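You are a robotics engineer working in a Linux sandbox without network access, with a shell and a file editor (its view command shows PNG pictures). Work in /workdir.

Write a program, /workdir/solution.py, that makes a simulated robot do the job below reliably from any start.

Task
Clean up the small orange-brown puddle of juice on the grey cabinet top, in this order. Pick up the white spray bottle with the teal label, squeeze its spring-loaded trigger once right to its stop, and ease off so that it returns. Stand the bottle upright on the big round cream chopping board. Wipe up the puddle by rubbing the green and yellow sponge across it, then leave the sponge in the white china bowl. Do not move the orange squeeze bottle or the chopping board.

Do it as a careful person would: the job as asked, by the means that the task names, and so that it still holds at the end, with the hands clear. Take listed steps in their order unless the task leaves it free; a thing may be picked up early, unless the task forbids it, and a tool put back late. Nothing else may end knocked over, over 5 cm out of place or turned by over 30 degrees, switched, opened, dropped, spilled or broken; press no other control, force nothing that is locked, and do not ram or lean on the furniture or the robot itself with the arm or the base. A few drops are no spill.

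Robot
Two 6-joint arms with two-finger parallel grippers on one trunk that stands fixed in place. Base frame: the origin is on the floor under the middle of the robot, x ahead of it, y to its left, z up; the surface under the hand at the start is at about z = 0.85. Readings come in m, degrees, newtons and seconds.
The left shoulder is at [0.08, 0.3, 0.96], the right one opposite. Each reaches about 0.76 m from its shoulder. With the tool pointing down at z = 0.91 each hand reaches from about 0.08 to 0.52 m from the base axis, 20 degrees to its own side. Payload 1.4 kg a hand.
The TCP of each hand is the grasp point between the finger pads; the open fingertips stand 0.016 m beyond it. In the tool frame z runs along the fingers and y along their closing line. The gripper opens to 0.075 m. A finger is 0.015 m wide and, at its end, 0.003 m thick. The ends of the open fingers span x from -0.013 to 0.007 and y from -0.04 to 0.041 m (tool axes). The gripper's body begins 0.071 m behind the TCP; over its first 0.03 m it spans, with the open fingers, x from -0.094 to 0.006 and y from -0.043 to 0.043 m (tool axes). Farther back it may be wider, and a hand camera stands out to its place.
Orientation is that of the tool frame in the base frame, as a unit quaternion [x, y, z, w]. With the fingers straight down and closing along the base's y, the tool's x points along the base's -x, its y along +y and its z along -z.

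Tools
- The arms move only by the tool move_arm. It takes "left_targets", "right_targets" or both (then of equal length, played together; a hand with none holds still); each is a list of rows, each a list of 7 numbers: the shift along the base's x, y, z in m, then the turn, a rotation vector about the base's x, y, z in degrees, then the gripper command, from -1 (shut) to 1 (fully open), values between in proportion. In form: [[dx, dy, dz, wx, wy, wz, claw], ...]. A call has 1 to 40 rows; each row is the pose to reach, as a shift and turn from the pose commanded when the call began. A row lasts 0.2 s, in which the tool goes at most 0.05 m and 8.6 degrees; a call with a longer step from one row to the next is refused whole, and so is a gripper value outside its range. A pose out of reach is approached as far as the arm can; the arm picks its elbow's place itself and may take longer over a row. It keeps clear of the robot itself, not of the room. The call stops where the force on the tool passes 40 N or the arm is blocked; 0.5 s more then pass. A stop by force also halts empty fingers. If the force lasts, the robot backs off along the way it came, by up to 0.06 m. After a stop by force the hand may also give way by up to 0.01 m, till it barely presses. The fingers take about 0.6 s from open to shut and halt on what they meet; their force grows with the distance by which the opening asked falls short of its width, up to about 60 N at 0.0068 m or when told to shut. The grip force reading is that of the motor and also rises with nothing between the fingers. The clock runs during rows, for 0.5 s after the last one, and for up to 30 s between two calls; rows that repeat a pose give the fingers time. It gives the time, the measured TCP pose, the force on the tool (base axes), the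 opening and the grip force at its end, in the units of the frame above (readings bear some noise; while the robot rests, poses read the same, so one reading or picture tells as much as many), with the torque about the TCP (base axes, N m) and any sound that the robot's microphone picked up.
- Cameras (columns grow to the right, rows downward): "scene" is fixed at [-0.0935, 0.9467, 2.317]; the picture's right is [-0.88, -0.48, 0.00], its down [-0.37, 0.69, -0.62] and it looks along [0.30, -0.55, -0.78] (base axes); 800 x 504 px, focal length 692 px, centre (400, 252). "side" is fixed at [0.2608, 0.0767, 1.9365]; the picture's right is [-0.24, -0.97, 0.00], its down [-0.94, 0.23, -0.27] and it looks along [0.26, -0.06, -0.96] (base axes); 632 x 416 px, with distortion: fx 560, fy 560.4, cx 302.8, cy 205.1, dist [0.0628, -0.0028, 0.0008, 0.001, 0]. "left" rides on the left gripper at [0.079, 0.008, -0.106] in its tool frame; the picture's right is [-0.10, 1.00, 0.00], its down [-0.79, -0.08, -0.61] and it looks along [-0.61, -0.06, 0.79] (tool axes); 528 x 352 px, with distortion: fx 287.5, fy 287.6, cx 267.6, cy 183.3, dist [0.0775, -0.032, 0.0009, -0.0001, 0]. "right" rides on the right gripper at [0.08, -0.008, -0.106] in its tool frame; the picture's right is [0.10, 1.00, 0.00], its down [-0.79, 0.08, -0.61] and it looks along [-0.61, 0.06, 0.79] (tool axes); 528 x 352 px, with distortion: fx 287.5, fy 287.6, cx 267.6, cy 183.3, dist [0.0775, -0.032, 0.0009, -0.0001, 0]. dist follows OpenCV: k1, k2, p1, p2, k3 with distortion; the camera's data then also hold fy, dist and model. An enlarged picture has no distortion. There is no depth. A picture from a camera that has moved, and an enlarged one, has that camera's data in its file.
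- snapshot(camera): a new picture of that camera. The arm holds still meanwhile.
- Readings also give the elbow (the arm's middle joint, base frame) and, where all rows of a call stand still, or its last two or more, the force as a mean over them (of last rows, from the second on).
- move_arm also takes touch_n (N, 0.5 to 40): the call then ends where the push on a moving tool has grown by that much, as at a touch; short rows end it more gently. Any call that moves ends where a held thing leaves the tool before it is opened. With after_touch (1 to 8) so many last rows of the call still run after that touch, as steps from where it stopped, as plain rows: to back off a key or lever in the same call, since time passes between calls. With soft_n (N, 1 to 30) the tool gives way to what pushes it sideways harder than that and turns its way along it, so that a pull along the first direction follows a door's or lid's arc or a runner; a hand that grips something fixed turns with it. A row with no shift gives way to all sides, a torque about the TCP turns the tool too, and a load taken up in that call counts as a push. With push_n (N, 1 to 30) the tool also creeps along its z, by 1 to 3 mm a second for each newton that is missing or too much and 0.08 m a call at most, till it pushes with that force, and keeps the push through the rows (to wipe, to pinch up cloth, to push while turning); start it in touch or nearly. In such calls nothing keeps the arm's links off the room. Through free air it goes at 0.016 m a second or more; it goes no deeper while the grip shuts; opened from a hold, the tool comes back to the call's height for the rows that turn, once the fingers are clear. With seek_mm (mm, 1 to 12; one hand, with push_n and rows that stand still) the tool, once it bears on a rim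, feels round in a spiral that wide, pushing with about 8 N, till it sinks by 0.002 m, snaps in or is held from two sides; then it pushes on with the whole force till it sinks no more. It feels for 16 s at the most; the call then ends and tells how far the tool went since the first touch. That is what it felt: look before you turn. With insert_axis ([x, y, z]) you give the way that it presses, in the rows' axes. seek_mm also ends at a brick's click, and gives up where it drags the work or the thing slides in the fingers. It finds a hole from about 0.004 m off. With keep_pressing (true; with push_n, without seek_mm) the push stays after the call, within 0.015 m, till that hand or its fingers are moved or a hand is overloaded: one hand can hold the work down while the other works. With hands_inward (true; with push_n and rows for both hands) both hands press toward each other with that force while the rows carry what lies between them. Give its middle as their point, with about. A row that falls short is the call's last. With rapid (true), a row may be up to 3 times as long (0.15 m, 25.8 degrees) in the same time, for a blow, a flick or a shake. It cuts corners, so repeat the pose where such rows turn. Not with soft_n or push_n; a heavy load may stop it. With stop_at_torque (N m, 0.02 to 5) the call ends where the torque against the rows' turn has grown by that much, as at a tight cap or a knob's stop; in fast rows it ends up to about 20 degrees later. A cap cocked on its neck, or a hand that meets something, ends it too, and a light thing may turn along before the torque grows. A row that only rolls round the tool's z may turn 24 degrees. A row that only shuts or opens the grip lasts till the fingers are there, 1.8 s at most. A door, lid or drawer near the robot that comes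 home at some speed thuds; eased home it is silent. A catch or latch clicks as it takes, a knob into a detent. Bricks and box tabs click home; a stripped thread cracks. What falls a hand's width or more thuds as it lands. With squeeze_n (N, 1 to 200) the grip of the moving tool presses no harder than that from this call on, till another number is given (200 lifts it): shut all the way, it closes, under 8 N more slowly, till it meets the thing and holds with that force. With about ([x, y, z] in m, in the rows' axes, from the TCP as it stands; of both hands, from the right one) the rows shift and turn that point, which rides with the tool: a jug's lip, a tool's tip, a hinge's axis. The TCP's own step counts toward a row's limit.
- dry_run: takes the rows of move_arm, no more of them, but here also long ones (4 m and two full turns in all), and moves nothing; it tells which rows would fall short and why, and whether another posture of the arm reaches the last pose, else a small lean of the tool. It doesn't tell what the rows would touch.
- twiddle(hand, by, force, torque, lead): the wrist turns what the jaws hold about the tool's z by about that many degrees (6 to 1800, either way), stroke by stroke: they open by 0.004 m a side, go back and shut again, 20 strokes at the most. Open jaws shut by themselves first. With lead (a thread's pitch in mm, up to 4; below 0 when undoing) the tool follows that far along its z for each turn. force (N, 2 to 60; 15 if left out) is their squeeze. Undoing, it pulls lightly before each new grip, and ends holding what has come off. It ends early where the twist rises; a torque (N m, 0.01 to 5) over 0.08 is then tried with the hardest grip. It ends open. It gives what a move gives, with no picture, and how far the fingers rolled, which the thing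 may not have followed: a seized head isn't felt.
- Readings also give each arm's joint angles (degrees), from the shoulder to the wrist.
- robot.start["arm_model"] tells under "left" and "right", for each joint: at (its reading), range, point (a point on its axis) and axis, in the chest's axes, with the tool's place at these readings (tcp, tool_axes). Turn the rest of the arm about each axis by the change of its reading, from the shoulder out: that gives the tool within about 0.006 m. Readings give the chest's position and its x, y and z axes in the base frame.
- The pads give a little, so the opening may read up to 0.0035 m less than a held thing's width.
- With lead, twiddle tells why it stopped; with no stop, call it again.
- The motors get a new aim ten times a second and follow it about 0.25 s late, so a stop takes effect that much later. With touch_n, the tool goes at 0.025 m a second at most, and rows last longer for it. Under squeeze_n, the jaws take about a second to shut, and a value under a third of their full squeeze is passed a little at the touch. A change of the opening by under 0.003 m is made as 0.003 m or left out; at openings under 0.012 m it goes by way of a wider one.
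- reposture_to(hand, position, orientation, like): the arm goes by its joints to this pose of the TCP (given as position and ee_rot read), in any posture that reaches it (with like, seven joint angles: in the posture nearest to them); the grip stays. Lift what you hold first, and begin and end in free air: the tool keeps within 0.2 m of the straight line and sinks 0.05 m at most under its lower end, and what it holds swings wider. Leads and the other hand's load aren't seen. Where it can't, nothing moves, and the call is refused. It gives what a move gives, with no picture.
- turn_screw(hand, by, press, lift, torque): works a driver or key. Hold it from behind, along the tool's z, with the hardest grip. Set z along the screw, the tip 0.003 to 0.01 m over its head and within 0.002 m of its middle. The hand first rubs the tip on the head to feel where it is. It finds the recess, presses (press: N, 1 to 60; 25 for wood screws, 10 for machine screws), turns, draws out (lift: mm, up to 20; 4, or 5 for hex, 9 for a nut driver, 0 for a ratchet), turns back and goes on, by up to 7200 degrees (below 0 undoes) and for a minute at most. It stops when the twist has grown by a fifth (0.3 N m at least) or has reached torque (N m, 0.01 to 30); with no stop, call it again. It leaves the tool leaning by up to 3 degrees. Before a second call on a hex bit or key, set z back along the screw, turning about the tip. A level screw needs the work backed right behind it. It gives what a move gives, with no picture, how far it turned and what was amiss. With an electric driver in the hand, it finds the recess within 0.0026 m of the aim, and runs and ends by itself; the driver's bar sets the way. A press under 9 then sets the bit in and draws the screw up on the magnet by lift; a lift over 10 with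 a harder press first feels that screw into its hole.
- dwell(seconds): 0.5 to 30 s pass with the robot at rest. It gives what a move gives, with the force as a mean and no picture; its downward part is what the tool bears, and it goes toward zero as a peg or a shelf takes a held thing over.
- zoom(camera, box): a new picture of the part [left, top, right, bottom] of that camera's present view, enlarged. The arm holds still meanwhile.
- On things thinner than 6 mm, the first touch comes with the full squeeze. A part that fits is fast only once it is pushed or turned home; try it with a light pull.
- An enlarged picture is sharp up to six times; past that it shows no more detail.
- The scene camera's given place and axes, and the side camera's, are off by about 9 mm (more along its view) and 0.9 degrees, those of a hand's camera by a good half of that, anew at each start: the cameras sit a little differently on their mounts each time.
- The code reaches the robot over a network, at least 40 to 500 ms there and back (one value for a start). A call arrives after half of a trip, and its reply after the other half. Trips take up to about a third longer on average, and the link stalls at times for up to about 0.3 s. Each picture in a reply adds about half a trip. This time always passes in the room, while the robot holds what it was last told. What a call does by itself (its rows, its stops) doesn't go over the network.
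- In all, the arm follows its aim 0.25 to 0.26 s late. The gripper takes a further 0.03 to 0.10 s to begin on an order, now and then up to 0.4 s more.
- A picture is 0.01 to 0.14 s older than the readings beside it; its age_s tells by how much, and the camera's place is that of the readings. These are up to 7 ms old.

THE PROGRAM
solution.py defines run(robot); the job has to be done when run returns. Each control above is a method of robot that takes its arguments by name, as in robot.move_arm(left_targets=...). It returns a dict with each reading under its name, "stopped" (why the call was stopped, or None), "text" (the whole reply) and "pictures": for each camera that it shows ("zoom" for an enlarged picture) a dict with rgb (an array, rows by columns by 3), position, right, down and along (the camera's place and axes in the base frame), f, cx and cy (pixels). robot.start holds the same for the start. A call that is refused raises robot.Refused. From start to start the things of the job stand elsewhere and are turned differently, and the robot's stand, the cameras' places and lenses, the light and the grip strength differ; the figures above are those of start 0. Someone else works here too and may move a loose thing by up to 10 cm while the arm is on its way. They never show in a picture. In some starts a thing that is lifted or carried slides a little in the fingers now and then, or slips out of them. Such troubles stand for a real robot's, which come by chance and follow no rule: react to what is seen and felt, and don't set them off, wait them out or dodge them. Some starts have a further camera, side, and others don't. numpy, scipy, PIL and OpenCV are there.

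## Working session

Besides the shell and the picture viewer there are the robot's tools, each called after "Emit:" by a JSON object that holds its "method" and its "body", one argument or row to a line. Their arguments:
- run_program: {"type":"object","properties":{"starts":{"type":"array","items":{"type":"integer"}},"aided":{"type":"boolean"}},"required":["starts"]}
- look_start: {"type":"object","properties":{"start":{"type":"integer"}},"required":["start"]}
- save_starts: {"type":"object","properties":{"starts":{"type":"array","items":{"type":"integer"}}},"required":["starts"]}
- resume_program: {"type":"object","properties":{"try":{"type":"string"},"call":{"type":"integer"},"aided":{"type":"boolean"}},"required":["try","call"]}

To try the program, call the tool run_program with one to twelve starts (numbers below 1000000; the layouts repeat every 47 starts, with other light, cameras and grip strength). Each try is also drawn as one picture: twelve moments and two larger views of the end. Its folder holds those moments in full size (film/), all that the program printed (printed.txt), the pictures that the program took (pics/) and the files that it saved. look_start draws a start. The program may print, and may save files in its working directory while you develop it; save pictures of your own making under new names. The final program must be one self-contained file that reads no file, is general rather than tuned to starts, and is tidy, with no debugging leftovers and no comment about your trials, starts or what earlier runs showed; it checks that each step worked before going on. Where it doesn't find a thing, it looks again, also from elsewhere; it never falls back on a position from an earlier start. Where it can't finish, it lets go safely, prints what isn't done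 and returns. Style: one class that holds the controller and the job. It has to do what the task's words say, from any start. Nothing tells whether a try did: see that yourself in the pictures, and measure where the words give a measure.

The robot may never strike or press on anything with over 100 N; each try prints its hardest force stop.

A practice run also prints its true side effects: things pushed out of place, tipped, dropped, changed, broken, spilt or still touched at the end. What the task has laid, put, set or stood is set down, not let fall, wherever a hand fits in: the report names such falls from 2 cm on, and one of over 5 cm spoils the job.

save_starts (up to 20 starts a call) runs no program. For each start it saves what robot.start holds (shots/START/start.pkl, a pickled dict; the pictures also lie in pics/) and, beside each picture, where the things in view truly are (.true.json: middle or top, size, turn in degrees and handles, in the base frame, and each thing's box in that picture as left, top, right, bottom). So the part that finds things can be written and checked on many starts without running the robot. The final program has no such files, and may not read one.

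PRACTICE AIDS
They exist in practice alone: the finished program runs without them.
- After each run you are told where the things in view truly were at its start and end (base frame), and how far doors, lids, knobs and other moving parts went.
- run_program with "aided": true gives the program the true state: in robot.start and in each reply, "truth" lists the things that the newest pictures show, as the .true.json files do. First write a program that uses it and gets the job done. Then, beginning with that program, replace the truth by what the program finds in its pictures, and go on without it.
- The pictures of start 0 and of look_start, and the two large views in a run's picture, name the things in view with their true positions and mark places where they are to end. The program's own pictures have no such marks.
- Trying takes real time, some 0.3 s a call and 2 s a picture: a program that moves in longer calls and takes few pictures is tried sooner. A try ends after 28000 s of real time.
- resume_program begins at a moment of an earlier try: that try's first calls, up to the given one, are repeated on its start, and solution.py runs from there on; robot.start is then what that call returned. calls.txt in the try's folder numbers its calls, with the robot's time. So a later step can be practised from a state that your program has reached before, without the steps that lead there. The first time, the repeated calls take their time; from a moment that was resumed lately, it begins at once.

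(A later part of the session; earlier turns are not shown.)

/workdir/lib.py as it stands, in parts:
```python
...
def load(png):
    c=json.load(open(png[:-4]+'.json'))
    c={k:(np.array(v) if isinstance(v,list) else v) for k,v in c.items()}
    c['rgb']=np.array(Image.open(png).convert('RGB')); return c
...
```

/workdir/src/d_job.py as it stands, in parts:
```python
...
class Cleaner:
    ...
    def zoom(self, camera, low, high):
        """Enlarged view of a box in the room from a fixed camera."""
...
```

Emit:
{"method": "run_program", "body": {
  "starts": [30,31,32,33,34,35]
}}

```text
start 30: the program ran to its end; ended at 148 s after 83 calls; force stops 0; side effects: none; picture: runs/023_start30/film.png
truly, at the start (base frame, m): spray bottle middle [0.58, -0.114, 0.985], turned -178.0 degrees; spray bottle trigger middle [0.617, -0.112, 1.075], turned to -0.0 degrees (shut 0.0, open 20.0); chopping board middle [0.637, 0.135, 0.858], turned 179.0 degrees; sponge middle [0.504, -0.244, 0.866]; china bowl middle [0.655, -0.281, 0.878], turned -87.0 degrees; chilli squeeze bottle middle [0.497, -0.362, 0.955], turned 106.0 degrees; cabinet drawer middle [0.499, 0.183, 0.688], slid to 0.0 (shut 0.0, open 0.26); sink scraper middle [0.578, 0.446, 0.859], turned -88.0 degrees; freezer door middle [0.287, -0.715, 1.005], turned to 0.0 degrees (shut 0.0, open 110.0); tall cabinet door middle [0.394, -0.221, 0.466], turned to 0.0 degrees (shut 0.0, open 88.0)
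truly, at the end (base frame, m): spray bottle middle [0.606, 0.085, 1.001], turned -147.0 degrees; spray bottle trigger middle [0.637, 0.105, 1.092], turned to -0.0 degrees (shut 0.0, open 20.0); chopping board middle [0.637, 0.135, 0.858], turned 179.0 degrees; sponge middle [0.659, -0.282, 0.877]; china bowl middle [0.655, -0.281, 0.878], turned -87.0 degrees; chilli squeeze bottle middle [0.497, -0.362, 0.955], turned 106.0 degrees; spice jar middle [0.465, -0.496, 1.278], turned -115.0 degrees; spice jar middle [0.413, -0.528, 1.28], turned -118.0 degrees; spice jar lid middle [0.465, -0.496, 1.323], turned -115.0 degrees; sink scraper middle [0.578, 0.446, 0.859], turned -88.0 degrees; spice jar lid middle [0.413, -0.528, 1.327], turned -118.0 degrees; spice jar middle [0.392, -0.59, 1.278], turned -132.0 degrees; cabinet drawer middle [0.499, 0.183, 0.688], slid to 0.0 (shut 0.0, open 0.26); spice jar middle [0.52, -0.533, 1.284], turned -110.0 degrees; spice jar middle [0.472, -0.572, 1.28], turned -120.0 degrees
truly, parts that move: spray bottle trigger turns from 0 (shut) to 20 (open) degrees: -0 at the start, -0 to 20 on the way, -0 at the end; cabinet drawer slides from 0 (shut) to 260 (open) mm: 0 at the start, 0 to 0 on the way, 0 at the end; freezer door turns from 0 (shut) to 110 (open) degrees: 0 at the start, 0 to 0 on the way, 0 at the end; tall cabinet door turns from 0 (shut) to 88 (open) degrees: 0 at the start, 0 to 0 on the way, 0 at the end
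The job is done.

start 31: the program ran to its end; ended at 157 s after 86 calls; force stops 0; side effects: none; picture: runs/023_start31/film.png
truly, at the start (base frame, m): spray bottle middle [0.593, -0.062, 0.985], turned -177.0 degrees; spray bottle trigger middle [0.63, -0.06, 1.075], turned to -0.0 degrees (shut 0.0, open 20.0); chopping board middle [0.562, 0.177, 0.858], turned 5.0 degrees; sponge middle [0.422, -0.219, 0.867]; china bowl middle [0.678, -0.233, 0.878], turned -96.0 degrees; chilli squeeze bottle middle [0.513, -0.332, 0.955], turned -54.0 degrees; cabinet drawer middle [0.499, 0.233, 0.688], slid to 0.0 (shut 0.0, open 0.26); sink scraper middle [0.578, 0.496, 0.859], turned -88.0 degrees; freezer door middle [0.287, -0.665, 1.005], turned to 0.0 degrees (shut 0.0, open 110.0); dish soap bottle middle [0.732, 0.532, 0.957], turned -40.0 degrees; tall cabinet door middle [0.394, -0.171, 0.466], turned to 0.0 degrees (shut 0.0, open 88.0); spice jar middle [0.413, -0.478, 1.28], turned -118.0 degrees
truly, at the end (base frame, m): spray bottle middle [0.553, 0.145, 1.001], turned -138.0 degrees; spray bottle trigger middle [0.58, 0.169, 1.092], turned to -0.0 degrees (shut 0.0, open 20.0); chopping board middle [0.562, 0.177, 0.858], turned 5.0 degrees; sponge middle [0.683, -0.234, 0.877]; china bowl middle [0.678, -0.233, 0.878], turned -96.0 degrees; chilli squeeze bottle middle [0.513, -0.332, 0.955], turned -54.0 degrees; spice jar middle [0.465, -0.446, 1.278], turned -115.0 degrees; spice jar middle [0.413, -0.478, 1.28], turned -118.0 degrees; spice jar lid middle [0.465, -0.446, 1.323], turned -115.0 degrees; spice jar lid middle [0.413, -0.478, 1.327], turned -118.0 degrees; spice jar middle [0.392, -0.54, 1.278],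 turned -132.0 degrees; spice jar middle [0.52, -0.483, 1.284], turned -110.0 degrees; cabinet drawer middle [0.499, 0.233, 0.688], slid to 0.0 (shut 0.0, open 0.26); spice jar middle [0.472, -0.522, 1.28], turned -120.0 degrees; sink scraper middle [0.578, 0.496, 0.859], turned -88.0 degrees; spice jar lid middle [0.392, -0.54, 1.323], turned -132.0 degrees
truly, parts that move: spray bottle trigger turns from 0 (shut) to 20 (open) degrees: -0 at the start, -0 to 20 on the way, -0 at the end; cabinet drawer slides from 0 (shut) to 260 (open) mm: 0 at the start, 0 to 0 on the way, 0 at the end; freezer door turns from 0 (shut) to 110 (open) degrees: 0 at the start, 0 to 0 on the way, 0 at the end; tall cabinet door turns from 0 (shut) to 88 (open) degrees: 0 at the start, 0 to 0 on the way, 0 at the end
The job is done.

start 32: the program ran to its end; ended at 155 s after 86 calls; force stops 0; side effects: none; picture: runs/023_start32/film.png
truly, at the start (base frame, m): spray bottle middle [0.691, -0.032, 0.985], turned 93.0 degrees; spray bottle trigger middle [0.693, -0.069, 1.075], turned to -0.0 degrees (shut 0.0, open 20.0); chopping board middle [0.646, 0.264, 0.858], turned 164.0 degrees; sponge middle [0.549, -0.171, 0.866]; china bowl middle [0.759, -0.264, 0.878], turned -101.0 degrees; chilli squeeze bottle middle [0.537, -0.302, 0.956], turned 138.0 degrees; cabinet drawer middle [0.599, 0.283, 0.688], slid to 0.0 (shut 0.0, open 0.26); sink scraper middle [0.678, 0.546, 0.859], turned -88.0 degrees; freezer door middle [0.387, -0.615, 1.005], turned to 0.0 degrees (shut 0.0, open 110.0); tall cabinet door middle [0.494, -0.121, 0.466], turned to 0.0 degrees (shut 0.0, open 88.0)
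truly, at the end (base frame, m): spray bottle middle [0.647, 0.272, 1.001], turned 149.0 degrees; spray bottle trigger middle [0.678, 0.253, 1.091], turned to -0.0 degrees (shut 0.0, open 20.0); chopping board middle [0.646, 0.264, 0.858], turned 164.0 degrees; sponge middle [0.762, -0.266, 0.875]; china bowl middle [0.759, -0.264, 0.878], turned -101.0 degrees; chilli squeeze bottle middle [0.537, -0.302, 0.956], turned 138.0 degrees; spice jar middle [0.513, -0.428, 1.28], turned -118.0 degrees; spice jar middle [0.565, -0.396, 1.278], turned -115.0 degrees; spice jar lid middle [0.513, -0.428, 1.327], turned -118.0 degrees; spice jar middle [0.492, -0.49, 1.278], turned -132.0 degrees; freezer door middle [0.387, -0.615, 1.005], turned to 0.0 degrees (shut 0.0, open 110.0); spice jar lid middle [0.565, -0.396, 1.323], turned -115.0 degrees; spice jar lid middle [0.492, -0.49, 1.323], turned -132.0 degrees; spice jar middle [0.572, -0.472, 1.28], turned -120.0 degrees; spice jar middle [0.62, -0.433, 1.284], turned -110.0 degrees
truly, parts that move: spray bottle trigger turns from 0 (shut) to 20 (open) degrees: -0 at the start, -0 to 20 on the way, -0 at the end; cabinet drawer slides from 0 (shut) to 260 (open) mm: 0 at the start, 0 to 0 on the way, 0 at the end; freezer door turns from 0 (shut) to 110 (open) degrees: 0 at the start, 0 to 0 on the way, 0 at the end; tall cabinet door turns from 0 (shut) to 88 (open) degrees: 0 at the start, 0 to 0 on the way, 0 at the end; sink tap knob turns from 0 (shut) to 120 (open) degrees: 0 at the start, 0 to 0 on the way, 0 at the end
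The job is done.

start 33: the program ran to its end; ended at 178 s after 82 calls; force stops 0; side effects: none; picture: runs/023_start33/film.png
truly, at the start (base frame, m): spray bottle middle [0.654, -0.068, 0.985], turned 35.0 degrees; spray bottle trigger middle [0.624, -0.089, 1.075], turned to -0.0 degrees (shut 0.0, open 20.0); chopping board middle [0.645, 0.198, 0.858], turned -174.0 degrees; sponge middle [0.484, -0.251, 0.867]; china bowl middle [0.719, -0.287, 0.878], turned -67.0 degrees; chilli squeeze bottle middle [0.577, -0.353, 0.955], turned -174.0 degrees; cabinet drawer middle [0.549, 0.233, 0.688], slid to 0.0 (shut 0.0, open 0.26); sink scraper middle [0.628, 0.496, 0.859], turned -88.0 degrees; freezer door middle [0.337, -0.665, 1.005], turned to 0.0 degrees (shut 0.0, open 110.0); spice jar middle [0.515, -0.446, 1.278], turned -115.0 degrees; spice jar middle [0.463, -0.478, 1.28], turned -118.0 degrees; tall cabinet door middle [0.444, -0.171, 0.466], turned to 0.0 degrees (shut 0.0, open 88.0)
truly, at the end (base frame, m): spray bottle middle [0.602, 0.139, 1.001], turned 42.0 degrees; spray bottle trigger middle [0.574, 0.115, 1.092], turned to -0.0 degrees (shut 0.0, open 20.0); chopping board middle [0.645, 0.198, 0.858], turned -174.0 degrees; sponge middle [0.723, -0.287, 0.877]; china bowl middle [0.719, -0.287, 0.878], turned -67.0 degrees; chilli squeeze bottle middle [0.577, -0.353, 0.955], turned -174.0 degrees; spice jar middle [0.463, -0.478, 1.28], turned -118.0 degrees; spice jar middle [0.515, -0.446, 1.278], turned -115.0 degrees; spice jar lid middle [0.463, -0.478, 1.327], turned -118.0 degrees; spice jar lid middle [0.515, -0.446, 1.323], turned -115.0 degrees; spice jar middle [0.442, -0.54, 1.278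], turned -132.0 degrees; spice jar lid middle [0.442, -0.54, 1.323], turned -132.0 degrees; spice jar middle [0.522, -0.522, 1.28], turned -120.0 degrees; spice jar middle [0.57, -0.483, 1.284], turned -110.0 degrees; cabinet drawer middle [0.549, 0.233, 0.688], slid to 0.0 (shut 0.0, open 0.26); freezer door middle [0.337, -0.665, 1.005], turned to 0.0 degrees (shut 0.0, open 110.0)
truly, parts that move: spray bottle trigger turns from 0 (shut) to 20 (open) degrees: -0 at the start, -0 to 20 on the way, -0 at the end; cabinet drawer slides from 0 (shut) to 260 (open) mm: 0 at the start, 0 to 0 on the way, 0 at the end; freezer door turns from 0 (shut) to 110 (open) degrees: 0 at the start, 0 to 0 on the way, 0 at the end; tall cabinet door turns from 0 (shut) to 88 (open) degrees: 0 at the start, 0 to 0 on the way, 0 at the end
The job is done.

start 34: the program ran to its end; ended at 165 s after 93 calls; force stops 0; side effects: none; picture: runs/023_start34/film.png
truly, at the start (base frame, m): spray bottle middle [0.66, -0.071, 0.985], turned -176.0 degrees; spray bottle trigger middle [0.697, -0.068, 1.075], turned to -0.0 degrees (shut 0.0, open 20.0); chopping board middle [0.644, 0.214, 0.858], turned 100.0 degrees; sponge middle [0.48, -0.206, 0.867]; china bowl middle [0.693, -0.226, 0.878], turned -142.0 degrees; chilli squeeze bottle middle [0.528, -0.316, 0.955], turned 110.0 degrees; cabinet drawer middle [0.549, 0.233, 0.688], slid to 0.0 (shut 0.0, open 0.26); sink scraper middle [0.628, 0.496, 0.859], turned -88.0 degrees; freezer door middle [0.337, -0.665, 1.005], turned to 0.0 degrees (shut 0.0, open 110.0)
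truly, at the end (base frame, m): spray bottle middle [0.597, 0.165, 1.001], turned -138.0 degrees; spray bottle trigger middle [0.624, 0.189, 1.092], turned to -0.0 degrees (shut 0.0, open 20.0); chopping board middle [0.644, 0.214, 0.858], turned 100.0 degrees; sponge middle [0.69, -0.225, 0.875]; china bowl middle [0.693, -0.226, 0.878], turned -142.0 degrees; chilli squeeze bottle middle [0.528, -0.316, 0.955], turned 110.0 degrees; spice jar middle [0.463, -0.478, 1.28], turned -118.0 degrees; spice jar middle [0.515, -0.446, 1.278], turned -115.0 degrees; spice jar lid middle [0.463, -0.478, 1.327], turned -118.0 degrees; spice jar lid middle [0.515, -0.446, 1.323], turned -115.0 degrees; spice jar middle [0.442, -0.54, 1.278], turned -132.0 degrees; cabinet drawer middle [0.549, 0.233, 0.688], slid to 0.0 (shut 0.0, open 0.26); spice jar middle [0.57, -0.483, 1.284], turned -110.0 degrees
truly, parts that move: spray bottle trigger turns from 0 (shut) to 20 (open) degrees: -0 at the start, -0 to 20 on the way, -0 at the end; cabinet drawer slides from 0 (shut) to 260 (open) mm: 0 at the start, 0 to 0 on the way, 0 at the end; freezer door turns from 0 (shut) to 110 (open) degrees: 0 at the start, 0 to 0 on the way, 0 at the end; tall cabinet door turns from 0 (shut) to 88 (open) degrees: 0 at the start, 0 to 0 on the way, 0 at the end
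The job is done.

start 35: the program ran to its end; ended at 183 s after 85 calls; force stops 0; side effects: none; picture: runs/023_start35/film.png
truly, at the start (base frame, m): spray bottle middle [0.651, -0.058, 0.985], turned -17.0 degrees; spray bottle trigger middle [0.616, -0.047, 1.075], turned to -0.0 degrees (shut 0.0, open 20.0); chopping board middle [0.638, 0.246, 0.858], turned 4.0 degrees; sponge middle [0.508, -0.188, 0.866]; china bowl middle [0.715, -0.271, 0.878], turned -156.0 degrees; chilli squeeze bottle middle [0.49, -0.346, 0.956], turned -124.0 degrees; cabinet drawer middle [0.549, 0.233, 0.688], slid to 0.0 (shut 0.0, open 0.26); sink scraper middle [0.628, 0.496, 0.859], turned -88.0 degrees; freezer door middle [0.337, -0.665, 1.005], turned to 0.0 degrees (shut 0.0, open 110.0)
truly, at the end (base frame, m): spray bottle middle [0.641, 0.24, 1.001], turned -24.0 degrees; spray bottle trigger middle [0.608, 0.255, 1.092], turned to -0.0 degrees (shut 0.0, open 20.0); chopping board middle [0.638, 0.246, 0.858], turned 5.0 degrees; sponge middle [0.719, -0.273, 0.876]; china bowl middle [0.715, -0.271, 0.878], turned -156.0 degrees; chilli squeeze bottle middle [0.49, -0.346, 0.956], turned -124.0 degrees; spice jar middle [0.463, -0.478, 1.28], turned -118.0 degrees; spice jar middle [0.515, -0.446, 1.278], turned -115.0 degrees; spice jar lid middle [0.463, -0.478, 1.327], turned -118.0 degrees; spice jar lid middle [0.515, -0.446, 1.323], turned -115.0 degrees; spice jar middle [0.442, -0.54, 1.278], turned -132.0 degrees; spice jar lid middle [0.442, -0.54, 1.323], turned -132.0 degrees; spice jar middle [0.522, -0.522, 1.28], turned -120.0 degrees; spice jar middle [0.57, -0.483, 1.284], turned -110.0 degrees; freezer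 door middle [0.337, -0.665, 1.005], turned to 0.0 degrees (shut 0.0, open 110.0)
truly, parts that move: spray bottle trigger turns from 0 (shut) to 20 (open) degrees: -0 at the start, -0 to 20 on the way, -0 at the end; cabinet drawer slides from 0 (shut) to 260 (open) mm: 0 at the start, 0 to 0 on the way, 0 at the end; freezer door turns from 0 (shut) to 110 (open) degrees: 0 at the start, 0 to 0 on the way, 0 at the end; sink tap knob turns from 0 (shut) to 120 (open) degrees: 0 at the start, 0 to 0 on the way, 0 at the end; tall cabinet door turns from 0 (shut) to 88 (open) degrees: 0 at the start, 0 to 0 on the way, 0 at the end
The job is done.
```

```bash
cd /workdir && cat > ba.py <<'E'
import sys,glob,json,numpy as np,cv2
tiles=[]
for r in sorted(glob.glob(f'runs/{sys.argv[1]}*')):
    z=sorted(glob.glob(r+'/pics/*zoom.png')); J=[json.load(open(p[:-4]+'.json')) for p in z]
    same=[i for i,j in enumerate(J) if j['position']==J[0]['position'] and abs(j['f']/J[0]['f']-1)<.12]
    col=[]
    for i in (0,same[-1]):
        j=J[i]; l=(np.array([.57,-.07,.92])-j['position'])@np.array([j['right'],j['down'],j['along']]).T
        c=(j['cx']+j['f']*l[0]/l[2],j['cy']+j['f']*l[1]/l[2]); s=int(j['f']*.56/l[2])
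        im=cv2.resize(cv2.getRectSubPix(cv2.imread(z[i]),(s,s),c),(320,320),interpolation=cv2.INTER_AREA)
        cv2.putText(im,r[9:],(2,14),0,.5,(0,255,255),1); col.append(im)
    tiles.append(np.vstack(col))
while len(tiles)%6: tiles.append(0*tiles[0])
cv2.imwrite('v/a.png',np.vstack([np.hstack(tiles[i:i+6]) for i in range(0,len(tiles),6)]))
E
python ba.py 023
```

```text
(no output)
```

View /workdir/v/a.png

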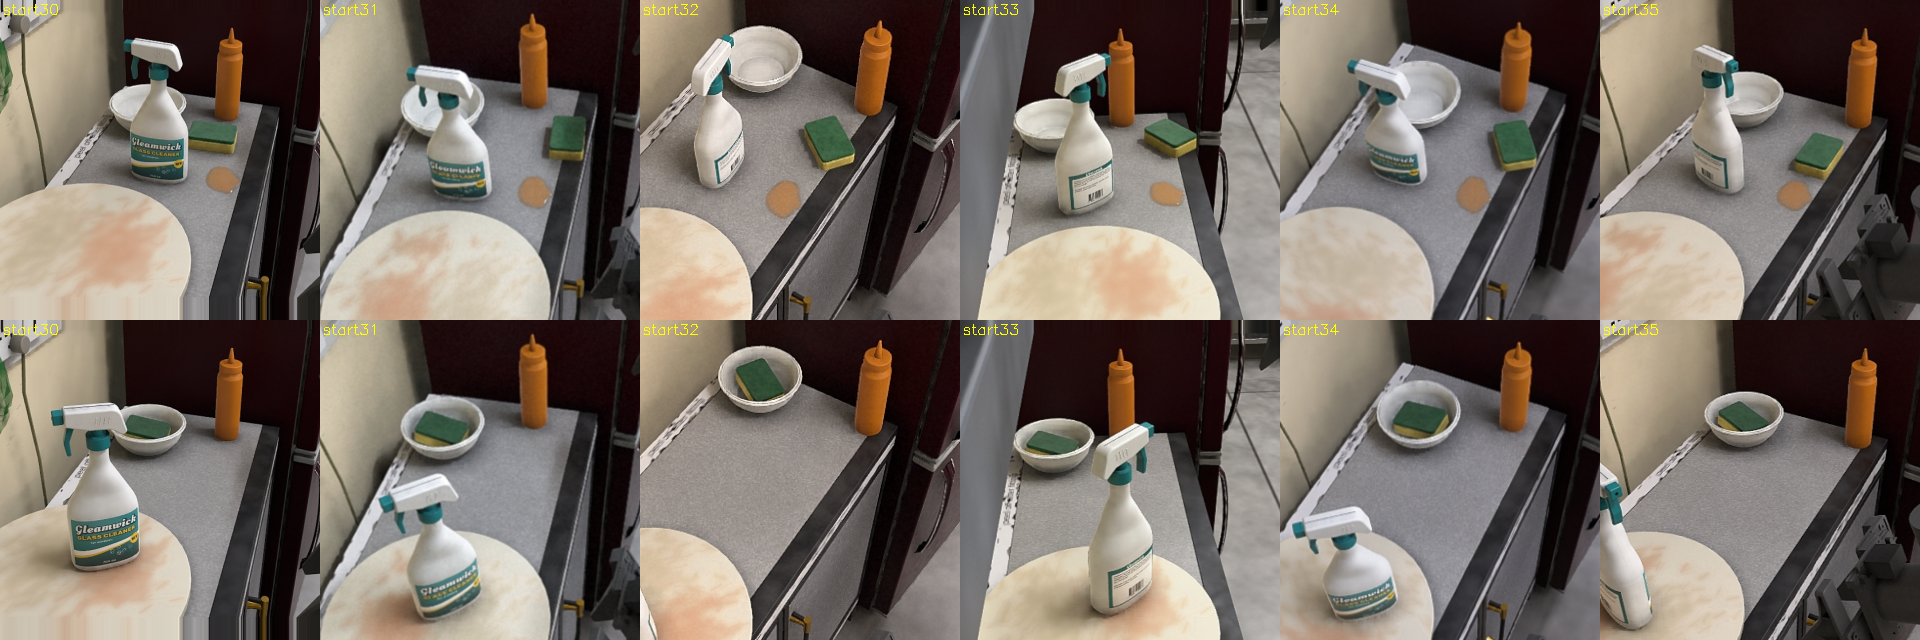

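Emit:
{"method": "run_program", "body": {
  "starts": [36,37,38,39,40,41,42,43,44,45,46]
}}

```text
start 36: the program ran to its end; ended at 174 s after 90 calls; force stops 0; side effects: none; picture: runs/024_start36/film.png
truly, at the start (base frame, m): spray bottle middle [0.656, -0.124, 0.985], turned -179.0 degrees; spray bottle trigger middle [0.693, -0.123, 1.075], turned to -0.0 degrees (shut 0.0, open 20.0); chopping board middle [0.582, 0.197, 0.858], turned -3.0 degrees; sponge middle [0.502, -0.249, 0.866]; china bowl middle [0.718, -0.274, 0.878], turned 112.0 degrees; chilli squeeze bottle middle [0.463, -0.386, 0.956], turned -70.0 degrees; cabinet drawer middle [0.549, 0.183, 0.688], slid to 0.0 (shut 0.0, open 0.26); sink scraper middle [0.628, 0.446, 0.859], turned -88.0 degrees; dish soap bottle middle [0.782, 0.482, 0.957], turned -40.0 degrees; freezer door middle [0.337, -0.715, 1.005], turned to 0.0 degrees (shut 0.0, open 110.0); tall cabinet door middle [0.444, -0.221, 0.466], turned to 0.0 degrees (shut 0.0, open 88.0)
truly, at the end (base frame, m): spray bottle middle [0.561, 0.15, 1.001], turned -140.0 degrees; spray bottle trigger middle [0.589, 0.174, 1.092], turned to -0.0 degrees (shut 0.0, open 20.0); chopping board middle [0.582, 0.197, 0.858], turned -3.0 degrees; sponge middle [0.722, -0.275, 0.876]; china bowl middle [0.718, -0.274, 0.878], turned 111.0 degrees; chilli squeeze bottle middle [0.463, -0.386, 0.956], turned -70.0 degrees; spice jar middle [0.463, -0.528, 1.28], turned -118.0 degrees; spice jar middle [0.515, -0.496, 1.278], turned -115.0 degrees; sink scraper middle [0.628, 0.446, 0.859], turned -88.0 degrees; spice jar lid middle [0.515, -0.496, 1.323], turned -115.0 degrees; spice jar lid middle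 [0.463, -0.528, 1.327], turned -118.0 degrees; cabinet drawer middle [0.549, 0.183, 0.688], slid to 0.0 (shut 0.0, open 0.26)
truly, parts that move: spray bottle trigger turns from 0 (shut) to 20 (open) degrees: -0 at the start, -0 to 20 on the way, -0 at the end; cabinet drawer slides from 0 (shut) to 260 (open) mm: 0 at the start, 0 to 0 on the way, 0 at the end; freezer door turns from 0 (shut) to 110 (open) degrees: 0 at the start, 0 to 0 on the way, 0 at the end; tall cabinet door turns from 0 (shut) to 88 (open) degrees: 0 at the start, 0 to 0 on the way, 0 at the end
The job is done.

start 37: the program ran to its end; ended at 176 s after 90 calls; force stops 0; side effects: none; picture: runs/024_start37/film.png
truly, at the start (base frame, m): spray bottle middle [0.641, -0.089, 0.985], turned -17.0 degrees; spray bottle trigger middle [0.606, -0.078, 1.075], turned to -0.0 degrees (shut 0.0, open 20.0); chopping board middle [0.601, 0.202, 0.858], turned 93.0 degrees; sponge middle [0.494, -0.212, 0.866]; china bowl middle [0.71, -0.256, 0.878], turned 169.0 degrees; chilli squeeze bottle middle [0.492, -0.318, 0.956], turned 116.0 degrees; cabinet drawer middle [0.549, 0.233, 0.688], slid to 0.0 (shut 0.0, open 0.26); sink scraper middle [0.628, 0.496, 0.859], turned -88.0 degrees; freezer door middle [0.337, -0.665, 1.005], turned to 0.0 degrees (shut 0.0, open 110.0)
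truly, at the end (base frame, m): spray bottle middle [0.568, 0.157, 1.001], turned 41.0 degrees; spray bottle trigger middle [0.541, 0.132, 1.092], turned to -0.0 degrees (shut 0.0, open 20.0); chopping board middle [0.601, 0.202, 0.858], turned 93.0 degrees; sponge middle [0.713, -0.259, 0.876]; china bowl middle [0.71, -0.256, 0.878], turned 169.0 degrees; chilli squeeze bottle middle [0.492, -0.318, 0.956], turned 116.0 degrees; spice jar middle [0.463, -0.478, 1.28], turned -118.0 degrees; spice jar middle [0.515, -0.446, 1.278], turned -115.0 degrees; spice jar lid middle [0.515, -0.446, 1.323], turned -115.0 degrees; spice jar middle [0.57, -0.483, 1.284], turned -110.0 degrees; freezer door middle [0.337, -0.665, 1.005], turned to 0.0 degrees (shut 0.0, open 110.0)
truly, parts that move: spray bottle trigger turns from 0 (shut) to 20 (open) degrees: -0 at the start, -0 to 20 on the way, -0 at the end; cabinet drawer slides from 0 (shut) to 260 (open) mm: 0 at the start, 0 to 0 on the way, 0 at the end; freezer door turns from 0 (shut) to 110 (open) degrees: 0 at the start, 0 to 0 on the way, 0 at the end; tall cabinet door turns from 0 (shut) to 88 (open) degrees: 0 at the start, 0 to 0 on the way, 0 at the end
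The job is done.

start 38: the program ran to its end; ended at 170 s after 96 calls; force stops 0; side effects: none; picture: runs/024_start38/film.png
truly, at the start (base frame, m): spray bottle middle [0.607, -0.07, 0.985], turned 145.0 degrees; spray bottle trigger middle [0.637, -0.091, 1.075], turned to -0.0 degrees (shut 0.0, open 20.0); chopping board middle [0.542, 0.205, 0.858], turned 99.0 degrees; sponge middle [0.444, -0.227, 0.866]; china bowl middle [0.61, -0.253, 0.878], turned -12.0 degrees; chilli squeeze bottle middle [0.449, -0.329, 0.955], turned -166.0 degrees; cabinet drawer middle [0.499, 0.233, 0.688], slid to 0.0 (shut 0.0, open 0.26); sink scraper middle [0.578, 0.496, 0.859], turned -88.0 degrees; dish soap bottle middle [0.732, 0.532, 0.957], turned -40.0 degrees; tall cabinet door middle [0.394, -0.171, 0.466], turned to 0.0 degrees (shut 0.0, open 88.0)
truly, at the end (base frame, m): spray bottle middle [0.533, 0.18, 1.001], turned 142.0 degrees; spray bottle trigger middle [0.562, 0.157, 1.091], turned to -0.0 degrees (shut 0.0, open 20.0); chopping board middle [0.542, 0.205, 0.858], turned 99.0 degrees; sponge middle [0.615, -0.252, 0.877]; china bowl middle [0.61, -0.253, 0.878], turned -12.0 degrees; chilli squeeze bottle middle [0.449, -0.329, 0.955], turned -166.0 degrees; spice jar middle [0.465, -0.446, 1.278], turned -115.0 degrees; spice jar middle [0.413, -0.478, 1.28], turned -118.0 degrees; spice jar lid middle [0.465, -0.446, 1.323], turned -115.0 degrees; spice jar lid middle [0.413, -0.478, 1.327], turned -118.0 degrees; spice jar middle [0.392, -0.54, 1.278], turned -132.0 degrees; cabinet drawer middle [0.499, 0.233, 0.688], slid to 0.0 (shut 0.0, open 0.26); spice jar middle [0.52, -0.483, 1.284], turned -110.0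 degrees; spice jar middle [0.472, -0.522, 1.28], turned -120.0 degrees; sink scraper middle [0.578, 0.496, 0.859], turned -88.0 degrees; spice jar lid middle [0.392, -0.54, 1.323], turned -132.0 degrees
truly, parts that move: spray bottle trigger turns from 0 (shut) to 20 (open) degrees: -0 at the start, -0 to 20 on the way, -0 at the end; cabinet drawer slides from 0 (shut) to 260 (open) mm: 0 at the start, 0 to 0 on the way, 0 at the end; tall cabinet door turns from 0 (shut) to 88 (open) degrees: 0 at the start, 0 to 0 on the way, 0 at the end; freezer door turns from 0 (shut) to 110 (open) degrees: 0 at the start, 0 to 0 on the way, 0 at the end
The job is done.

start 39: the program ran to its end; ended at 185 s after 89 calls; force stops 0; side effects: none; picture: runs/024_start39/film.png
truly, at the start (base frame, m): spray bottle middle [0.647, -0.053, 0.985], turned -4.0 degrees; spray bottle trigger middle [0.61, -0.05, 1.075], turned to -0.0 degrees (shut 0.0, open 20.0); chopping board middle [0.623, 0.22, 0.858], turned 79.0 degrees; sponge middle [0.56, -0.202, 0.866]; china bowl middle [0.741, -0.24, 0.878], turned 101.0 degrees; chilli squeeze bottle middle [0.506, -0.313, 0.955], turned -3.0 degrees; cabinet drawer middle [0.549, 0.233, 0.688], slid to 0.0 (shut 0.0, open 0.26); sink scraper middle [0.628, 0.496, 0.859], turned -88.0 degrees; freezer door middle [0.337, -0.665, 1.005], turned to 0.0 degrees (shut 0.0, open 110.0)
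truly, at the end (base frame, m): spray bottle middle [0.579, 0.175, 1.001], turned 41.0 degrees; spray bottle trigger middle [0.551, 0.151, 1.092], turned to -0.0 degrees (shut 0.0, open 20.0); chopping board middle [0.623, 0.22, 0.858], turned 79.0 degrees; sponge middle [0.741, -0.246, 0.878]; china bowl middle [0.737, -0.243, 0.878], turned 107.0 degrees; chilli squeeze bottle middle [0.506, -0.313, 0.955], turned -3.0 degrees; spice jar middle [0.463, -0.478, 1.28], turned -118.0 degrees; spice jar middle [0.515, -0.446, 1.278], turned -115.0 degrees; spice jar lid middle [0.463, -0.478, 1.327], turned -118.0 degrees; spice jar lid middle [0.515, -0.446, 1.323], turned -115.0 degrees; spice jar middle [0.442, -0.54, 1.278], turned -132.0 degrees; spice jar lid middle [0.442, -0.54, 1.323], turned -132.0 degrees; spice jar middle [0.522, -0.522, 1.28], turned -120.0 degrees; spice jar middle [0.57, -0.483, 1.284], turned -110.0 degrees; freezer door middle [0.337, -0.665, 1.005], turned to 0.0 degrees (shut 0.0, open 110.0)
truly, parts that move: spray bottle trigger turns from 0 (shut) to 20 (open) degrees: -0 at the start, -0 to 20 on the way, -0 at the end; cabinet drawer slides from 0 (shut) to 260 (open) mm: 0 at the start, 0 to 0 on the way, 0 at the end; freezer door turns from 0 (shut) to 110 (open) degrees: 0 at the start, 0 to 0 on the way, 0 at the end; tall cabinet door turns from 0 (shut) to 88 (open) degrees: 0 at the start, 0 to 0 on the way, 0 at the end
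The job is done.

start 40: the program ran to its end; ended at 167 s after 90 calls; force stops 0; side effects: none; picture: runs/024_start40/film.png
truly, at the start (base frame, m): spray bottle middle [0.639, -0.077, 0.985], turned -66.0 degrees; spray bottle trigger middle [0.624, -0.043, 1.075], turned to -0.0 degrees (shut 0.0, open 20.0); chopping board middle [0.633, 0.203, 0.858], turned 8.0 degrees; sponge middle [0.488, -0.248, 0.867]; china bowl middle [0.683, -0.261, 0.878], turned 55.0 degrees; chilli squeeze bottle middle [0.489, -0.355, 0.956], turned 117.0 degrees; cabinet drawer middle [0.549, 0.233, 0.688], slid to 0.0 (shut 0.0, open 0.26); sink scraper middle [0.628, 0.496, 0.859], turned -88.0 degrees; freezer door middle [0.337, -0.665, 1.005], turned to 0.0 degrees (shut 0.0, open 110.0)
truly, at the end (base frame, m): spray bottle middle [0.629, 0.197, 1.001], turned -49.0 degrees; spray bottle trigger middle [0.605, 0.225, 1.092], turned to -0.0 degrees (shut 0.0, open 20.0); chopping board middle [0.633, 0.203, 0.858], turned 8.0 degrees; sponge middle [0.688, -0.261, 0.877]; china bowl middle [0.683, -0.261, 0.878], turned 55.0 degrees; chilli squeeze bottle middle [0.489, -0.355, 0.956], turned 117.0 degrees; spice jar middle [0.463, -0.478, 1.28], turned -118.0 degrees; spice jar middle [0.515, -0.446, 1.278], turned -115.0 degrees; spice jar lid middle [0.463, -0.478, 1.327], turned -118.0 degrees; spice jar lid middle [0.515, -0.446, 1.323], turned -115.0 degrees; spice jar middle [0.442, -0.54, 1.278], turned -132.0 degrees; spice jar lid middle [0.442, -0.54, 1.323], turned -132.0 degrees; freezer door middle [0.337, -0.665, 1.005], turned to 0.0 degrees (shut 0.0, open 110.0); spice jar middle [0.522, -0.522, 1.28], turned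 -120.0 degrees; spice jar middle [0.57, -0.483, 1.284], turned -110.0 degrees
truly, parts that move: spray bottle trigger turns from 0 (shut) to 20 (open) degrees: -0 at the start, -0 to 20 on the way, -0 at the end; cabinet drawer slides from 0 (shut) to 260 (open) mm: 0 at the start, 0 to 0 on the way, 0 at the end; freezer door turns from 0 (shut) to 110 (open) degrees: 0 at the start, 0 to 0 on the way, 0 at the end; sink tap knob turns from 0 (shut) to 120 (open) degrees: 0 at the start, 0 to 0 on the way, 0 at the end; tall cabinet door turns from 0 (shut) to 88 (open) degrees: 0 at the start, 0 to 0 on the way, 0 at the end
The job is done.

start 41: the program ran to its end; ended at 182 s after 90 calls; force stops 0; side effects: none; picture: runs/024_start41/film.png
truly, at the start (base frame, m): spray bottle middle [0.625, -0.077, 0.985], turned -90.0 degrees; spray bottle trigger middle [0.625, -0.041, 1.075], turned to -0.0 degrees (shut 0.0, open 20.0); chopping board middle [0.645, 0.202, 0.858], turned -10.0 degrees; sponge middle [0.479, -0.219, 0.867]; china bowl middle [0.722, -0.277, 0.878], turned -24.0 degrees; chilli squeeze bottle middle [0.46, -0.354, 0.956], turned 159.0 degrees; cabinet drawer middle [0.549, 0.233, 0.688], slid to 0.0 (shut 0.0, open 0.26); sink scraper middle [0.628, 0.496, 0.859], turned -88.0 degrees; freezer door middle [0.337, -0.665, 1.005], turned to 0.0 degrees (shut 0.0, open 110.0)
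truly, at the end (base frame, m): spray bottle middle [0.591, 0.155, 1.001], turned -133.0 degrees; spray bottle trigger middle [0.615, 0.182, 1.092], turned to -0.0 degrees (shut 0.0, open 20.0); chopping board middle [0.645, 0.202, 0.858], turned -10.0 degrees; sponge middle [0.726, -0.276, 0.877]; china bowl middle [0.722, -0.277, 0.878], turned -24.0 degrees; chilli squeeze bottle middle [0.46, -0.354, 0.956], turned 159.0 degrees; spice jar middle [0.463, -0.478, 1.28], turned -118.0 degrees; spice jar middle [0.515, -0.446, 1.278], turned -115.0 degrees; spice jar lid middle [0.463, -0.478, 1.327], turned -118.0 degrees; spice jar lid middle [0.515, -0.446, 1.323], turned -115.0 degrees; spice jar middle [0.442, -0.54, 1.278], turned -132.0 degrees; spice jar middle [0.522, -0.522, 1.28], turned -120.0 degrees; spice jar lid middle [0.442, -0.54, 1.323], turned -132.0 degrees; freezer door middle [0.337, -0.665, 1.005], turned to 0.0 degrees (shut 0.0, open 110.0); spice jar middle [0.57, -0.483, 1.284], turned -110.0 degrees; cabinet drawer middle [0.549, 0.233, 0.688], slid to 0.0 (shut 0.0, open 0.26)
truly, parts that move: spray bottle trigger turns from 0 (shut) to 20 (open) degrees: -0 at the start, -0 to 20 on the way, -0 at the end; cabinet drawer slides from 0 (shut) to 260 (open) mm: 0 at the start, 0 to 0 on the way, 0 at the end; freezer door turns from 0 (shut) to 110 (open) degrees: 0 at the start, 0 to 0 on the way, 0 at the end; tall cabinet door turns from 0 (shut) to 88 (open) degrees: 0 at the start, 0 to 0 on the way, 0 at the end
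The job is done.

start 42: the program ran to its end; ended at 170 s after 86 calls; force stops 0; side effects: none; picture: runs/024_start42/film.png
truly, at the start (base frame, m): spray bottle middle [0.588, -0.121, 0.985], turned 152.0 degrees; spray bottle trigger middle [0.621, -0.138, 1.075], turned to -0.0 degrees (shut 0.0, open 20.0); chopping board middle [0.561, 0.136, 0.858], turned -178.0 degrees; sponge middle [0.455, -0.246, 0.866]; china bowl middle [0.67, -0.309, 0.878], turned 125.0 degrees; chilli squeeze bottle middle [0.494, -0.372, 0.955], turned 115.0 degrees; cabinet drawer middle [0.499, 0.183, 0.688], slid to 0.0 (shut 0.0, open 0.26); sink scraper middle [0.578, 0.446, 0.859], turned -88.0 degrees; dish soap bottle middle [0.732, 0.482, 0.957], turned -40.0 degrees; tall cabinet door middle [0.394, -0.221, 0.466], turned to 0.0 degrees (shut 0.0, open 88.0); freezer door middle [0.287, -0.715, 1.005], turned to 0.0 degrees (shut 0.0, open 110.0); sink colander middle [0.525, 0.722, 0.818], turned -90.0 degrees
truly, at the end (base frame, m): spray bottle middle [0.56, 0.119, 1.001], turned -146.0 degrees; spray bottle trigger middle [0.59, 0.139, 1.092], turned to -0.0 degrees (shut 0.0, open 20.0); chopping board middle [0.561, 0.136, 0.858], turned -178.0 degrees; sponge middle [0.674, -0.314, 0.877]; china bowl middle [0.67, -0.309, 0.878], turned 125.0 degrees; chilli squeeze bottle middle [0.494, -0.372, 0.955], turned 115.0 degrees; sink scraper middle [0.578, 0.446, 0.859], turned -88.0 degrees; spice jar middle [0.465, -0.496, 1.278], turned -115.0 degrees; spice jar middle [0.413, -0.528, 1.28], turned -118.0 degrees; spice jar lid middle [0.465, -0.496, 1.323], turned -115.0 degrees; cabinet drawer middle [0.499, 0.183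, 0.688], slid to 0.0 (shut 0.0, open 0.26); spice jar lid middle [0.413, -0.528, 1.327], turned -118.0 degrees; spice jar middle [0.392, -0.59, 1.278], turned -132.0 degrees; spice jar middle [0.52, -0.533, 1.284], turned -110.0 degrees; spice jar middle [0.472, -0.572, 1.28], turned -120.0 degrees
truly, parts that move: spray bottle trigger turns from 0 (shut) to 20 (open) degrees: -0 at the start, -0 to 20 on the way, -0 at the end; cabinet drawer slides from 0 (shut) to 260 (open) mm: 0 at the start, 0 to 0 on the way, 0 at the end; tall cabinet door turns from 0 (shut) to 88 (open) degrees: 0 at the start, 0 to 0 on the way, 0 at the end; freezer door turns from 0 (shut) to 110 (open) degrees: 0 at the start, 0 to 0 on the way, 0 at the end; sink tap knob turns from 0 (shut) to 120 (open) degrees: 0 at the start, 0 to 0 on the way, 0 at the end
The job is done.

start 43: the program ran to its end; ended at 204 s after 92 calls; force stops 0; side effects: none; picture: runs/024_start43/film.png
truly, at the start (base frame, m): spray bottle middle [0.602, -0.08, 0.985], turned -22.0 degrees; spray bottle trigger middle [0.568, -0.067, 1.075], turned to -0.0 degrees (shut 0.0, open 20.0); chopping board middle [0.535, 0.185, 0.858], turned -90.0 degrees; sponge middle [0.478, -0.219, 0.866]; china bowl middle [0.648, -0.241, 0.878], turned 106.0 degrees; chilli squeeze bottle middle [0.456, -0.314, 0.955], turned 144.0 degrees; cabinet drawer middle [0.499, 0.233, 0.688], slid to 0.0 (shut 0.0, open 0.26); sink scraper middle [0.578, 0.496, 0.859], turned -88.0 degrees; dish soap bottle middle [0.732, 0.532, 0.957], turned -40.0 degrees; tall cabinet door middle [0.394, -0.171, 0.466], turned to 0.0 degrees (shut 0.0, open 88.0)
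truly, at the end (base frame, m): spray bottle middle [0.523, 0.157, 1.001], turned 41.0 degrees; spray bottle trigger middle [0.496, 0.133, 1.092], turned to -0.0 degrees (shut 0.0, open 20.0); chopping board middle [0.535, 0.185, 0.858], turned -90.0 degrees; sponge middle [0.652, -0.244, 0.876]; china bowl middle [0.648, -0.241, 0.878], turned 106.0 degrees; chilli squeeze bottle middle [0.456, -0.314, 0.955], turned 144.0 degrees; spice jar middle [0.465, -0.446, 1.278], turned -115.0 degrees; spice jar middle [0.413, -0.478, 1.28], turned -118.0 degrees; spice jar lid middle [0.465, -0.446, 1.323], turned -115.0 degrees; spice jar lid middle [0.413, -0.478, 1.327], turned -118.0 degrees; spice jar middle [0.392, -0.54, 1.278], turned -132.0 degrees; cabinet drawer middle [0.499, 0.233, 0.688], slid to 0.0 (shut 0.0, open 0.26); sink scraper middle [0.578, 0.496, 0.859], turned -88.0 degrees; freezer door middle [0.287, -0.665, 1.005], turned to 0.0 degrees (shut 0.0, open 110.0)
truly, parts that move: spray bottle trigger turns from 0 (shut) to 20 (open) degrees: -0 at the start, -0 to 20 on the way, -0 at the end; cabinet drawer slides from 0 (shut) to 260 (open) mm: 0 at the start, 0 to 0 on the way, 0 at the end; tall cabinet door turns from 0 (shut) to 88 (open) degrees: 0 at the start, 0 to 0 on the way, 0 at the end; freezer door turns from 0 (shut) to 110 (open) degrees: 0 at the start, 0 to 0 on the way, 0 at the end
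The job is done.

start 44: the program ran to its end; ended at 103 s after 56 calls; force stops 1, the hardest at 40 N; side effects: bench sponge was laid on the spill, not wiped over it; picture: runs/024_start44/film.png
truly, at the start (base frame, m): spray bottle middle [0.654, -0.077, 0.985], turned -151.0 degrees; spray bottle trigger middle [0.686, -0.059, 1.075], turned to -0.0 degrees (shut 0.0, open 20.0); chopping board middle [0.68, 0.232, 0.858], turned 177.0 degrees; sponge middle [0.486, -0.247, 0.867]; china bowl middle [0.687, -0.259, 0.878], turned 79.0 degrees; chilli squeeze bottle middle [0.483, -0.353, 0.956], turned -80.0 degrees; cabinet drawer middle [0.549, 0.233, 0.688], slid to 0.0 (shut 0.0, open 0.26); sink scraper middle [0.628, 0.496, 0.859], turned -88.0 degrees; freezer door middle [0.337, -0.665, 1.005], turned to 0.0 degrees (shut 0.0, open 110.0)
truly, at the end (base frame, m): spray bottle middle [0.61, 0.134, 1.001], turned -140.0 degrees; spray bottle trigger middle [0.638, 0.158, 1.091], turned to -0.0 degrees (shut 0.0, open 20.0); chopping board middle [0.68, 0.232, 0.858], turned 177.0 degrees; sponge middle [0.486, -0.247, 0.867]; china bowl middle [0.687, -0.259, 0.878], turned 79.0 degrees; chilli squeeze bottle middle [0.483, -0.353, 0.956], turned -80.0 degrees; spice jar middle [0.463, -0.478, 1.28], turned -118.0 degrees; spice jar middle [0.515, -0.446, 1.278], turned -115.0 degrees; spice jar lid middle [0.463, -0.478, 1.327], turned -118.0 degrees; spice jar lid middle [0.515, -0.446, 1.323], turned -115.0 degrees; spice jar middle [0.442, -0.54, 1.278], turned -132.0 degrees; freezer door middle [0.337, -0.665, 1.005], turned to 0.0 degrees (shut 0.0, open 110.0); spice jar lid middle [0.442, -0.54, 1.323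], turned -132.0 degrees; spice jar middle [0.57, -0.483, 1.284], turned -110.0 degrees; cabinet drawer middle [0.549, 0.233, 0.688], slid to 0.0 (shut 0.0, open 0.26)
truly, parts that move: spray bottle trigger turns from 0 (shut) to 20 (open) degrees: -0 at the start, -0 to 20 on the way, -0 at the end; cabinet drawer slides from 0 (shut) to 260 (open) mm: 0 at the start, 0 to 0 on the way, 0 at the end; freezer door turns from 0 (shut) to 110 (open) degrees: 0 at the start, 0 to 0 on the way, 0 at the end
Stopping: the board is out of reach
Not done: stand the bottle on the board; wipe up the puddle; leave the sponge in the bowl.

start 45: the program ran to its end; ended at 161 s after 92 calls; force stops 0; side effects: none; picture: runs/024_start45/film.png
truly, at the start (base frame, m): spray bottle middle [0.675, -0.077, 0.985], turned -90.0 degrees; spray bottle trigger middle [0.675, -0.041, 1.075], turned to -0.0 degrees (shut 0.0, open 20.0); chopping board middle [0.702, 0.186, 0.858], turned 85.0 degrees; sponge middle [0.538, -0.242, 0.867]; china bowl middle [0.705, -0.23, 0.878], turned -90.0 degrees; chilli squeeze bottle middle [0.639, -0.357, 0.955], turned -74.0 degrees; cabinet drawer middle [0.599, 0.233, 0.688], slid to 0.0 (shut 0.0, open 0.26); sink scraper middle [0.678, 0.496, 0.859], turned -88.0 degrees; freezer door middle [0.387, -0.665, 1.005], turned to 0.0 degrees (shut 0.0, open 110.0); tall cabinet door middle [0.494, -0.171, 0.466], turned to 0.0 degrees (shut 0.0, open 88.0); spice jar middle [0.513, -0.478, 1.28], turned -118.0 degrees
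truly, at the end (base frame, m): spray bottle middle [0.627, 0.149, 1.001], turned -141.0 degrees; spray bottle trigger middle [0.655, 0.172, 1.091], turned to -0.0 degrees (shut 0.0, open 20.0); chopping board middle [0.702, 0.186, 0.858], turned 85.0 degrees; sponge middle [0.71, -0.232, 0.877]; china bowl middle [0.705, -0.23, 0.878], turned -90.0 degrees; chilli squeeze bottle middle [0.639, -0.357, 0.955], turned -74.0 degrees; spice jar middle [0.513, -0.478, 1.28], turned -118.0 degrees; spice jar middle [0.565, -0.446, 1.278], turned -115.0 degrees; spice jar lid middle [0.565, -0.446, 1.323], turned -115.0 degrees
truly, parts that move: spray bottle trigger turns from 0 (shut) to 20 (open) degrees: -0 at the start, -0 to 20 on the way, -0 at the end; cabinet drawer slides from 0 (shut) to 260 (open) mm: 0 at the start, 0 to 0 on the way, 0 at the end; freezer door turns from 0 (shut) to 110 (open) degrees: 0 at the start, 0 to 0 on the way, 0 at the end; tall cabinet door turns from 0 (shut) to 88 (open) degrees: 0 at the start, 0 to 0 on the way, 0 at the end
The job is done.

start 46: the program ran to its end; ended at 148 s after 80 calls; force stops 0; side effects: none; picture: runs/024_start46/film.png
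truly, at the start (base frame, m): spray bottle middle [0.583, -0.057, 0.985], turned 150.0 degrees; spray bottle trigger middle [0.615, -0.075, 1.075], turned to -0.0 degrees (shut 0.0, open 20.0); chopping board middle [0.583, 0.224, 0.858], turned -166.0 degrees; sponge middle [0.484, -0.22, 0.866]; china bowl middle [0.707, -0.205, 0.878], turned -3.0 degrees; chilli squeeze bottle middle [0.44, -0.327, 0.956], turned -179.0 degrees; cabinet drawer middle [0.499, 0.233, 0.688], slid to 0.0 (shut 0.0, open 0.26); sink scraper middle [0.578, 0.496, 0.859], turned -88.0 degrees; dish soap bottle middle [0.732, 0.532, 0.957], turned -40.0 degrees; tall cabinet door middle [0.394, -0.171, 0.466], turned to 0.0 degrees (shut 0.0, open 88.0)
truly, at the end (base frame, m): spray bottle middle [0.587, 0.225, 1.001], turned 149.0 degrees; spray bottle trigger middle [0.618, 0.206, 1.092], turned to -0.0 degrees (shut 0.0, open 20.0); chopping board middle [0.583, 0.224, 0.858], turned -166.0 degrees; sponge middle [0.711, -0.205, 0.876]; china bowl middle [0.707, -0.205, 0.878], turned -3.0 degrees; chilli squeeze bottle middle [0.44, -0.327, 0.956], turned -179.0 degrees; spice jar middle [0.52, -0.483, 1.284], turned -110.0 degrees; cabinet drawer middle [0.499, 0.233, 0.688], slid to 0.0 (shut 0.0, open 0.26); sink scraper middle [0.578, 0.496, 0.859], turned -88.0 degrees; spice jar lid middle [0.52, -0.483, 1.335], turned -110.0 degrees; freezer door middle [0.287, -0.665, 1.005], turned to 0.0 degrees (shut 0.0, open 110.0)
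truly, parts that move: spray bottle trigger turns from 0 (shut) to 20 (open) degrees: -0 at the start, -0 to 20 on the way, -0 at the end; cabinet drawer slides from 0 (shut) to 260 (open) mm: 0 at the start, 0 to 0 on the way, 0 at the end; tall cabinet door turns from 0 (shut) to 88 (open) degrees: 0 at the start, 0 to 0 on the way, 0 at the end; freezer door turns from 0 (shut) to 110 (open) degrees: 0 at the start, 0 to 0 on the way, 0 at the end; sink tap knob turns from 0 (shut) to 120 (open) degrees: 0 at the start, 0 to 0 on the way, 0 at the end
The job is done.
```

```bash
cd /workdir && cp solution.py old/final_024.py && python ba.py 024 && tail -22 runs/024_start44/calls.txt | tr '\n' ';'; ls runs/024_start44 runs/024_start44/film; ls runs/024_start44/pics/*.png | tail -5
```

```text
35 71.5 s move_arm;36 73.1 s move_arm;37 75.7 s move_arm;38 75.8 s snapshot;39 79.3 s move_arm;40 79.4 s snapshot;41 84.7 s move_arm;42 84.8 s zoom;43 84.9 s snapshot;44 86.8 s move_arm;45 86.9 s zoom;46 87.1 s snapshot;47 89.2 s move_arm;48 89.2 s zoom;49 89.4 s zoom;50 89.6 s snapshot;51 93.9 s move_arm;52 95.0 s move_arm;53 96.4 s move_arm;54 98.8 s move_arm;55 102.0 s move_arm;56 103.2 s move_arm;runs/024_start44:
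calls.txt
film
film.png
pics
printed.txt
solution.py

runs/024_start44/film:
00_0s.png
01_18s.png
02_24s.png
03_47s.png
04_52s.png
05_58s.png
06_64s.png
07_70s.png
08_76s.png
09_94s.png
10_102s.png
11_103s.png
runs/024_start44/pics/055_zoom.png
runs/024_start44/pics/056_right.png
runs/024_start44/pics/058_zoom.png
runs/024_start44/pics/059_zoom.png
runs/024_start44/pics/060_right.png
```

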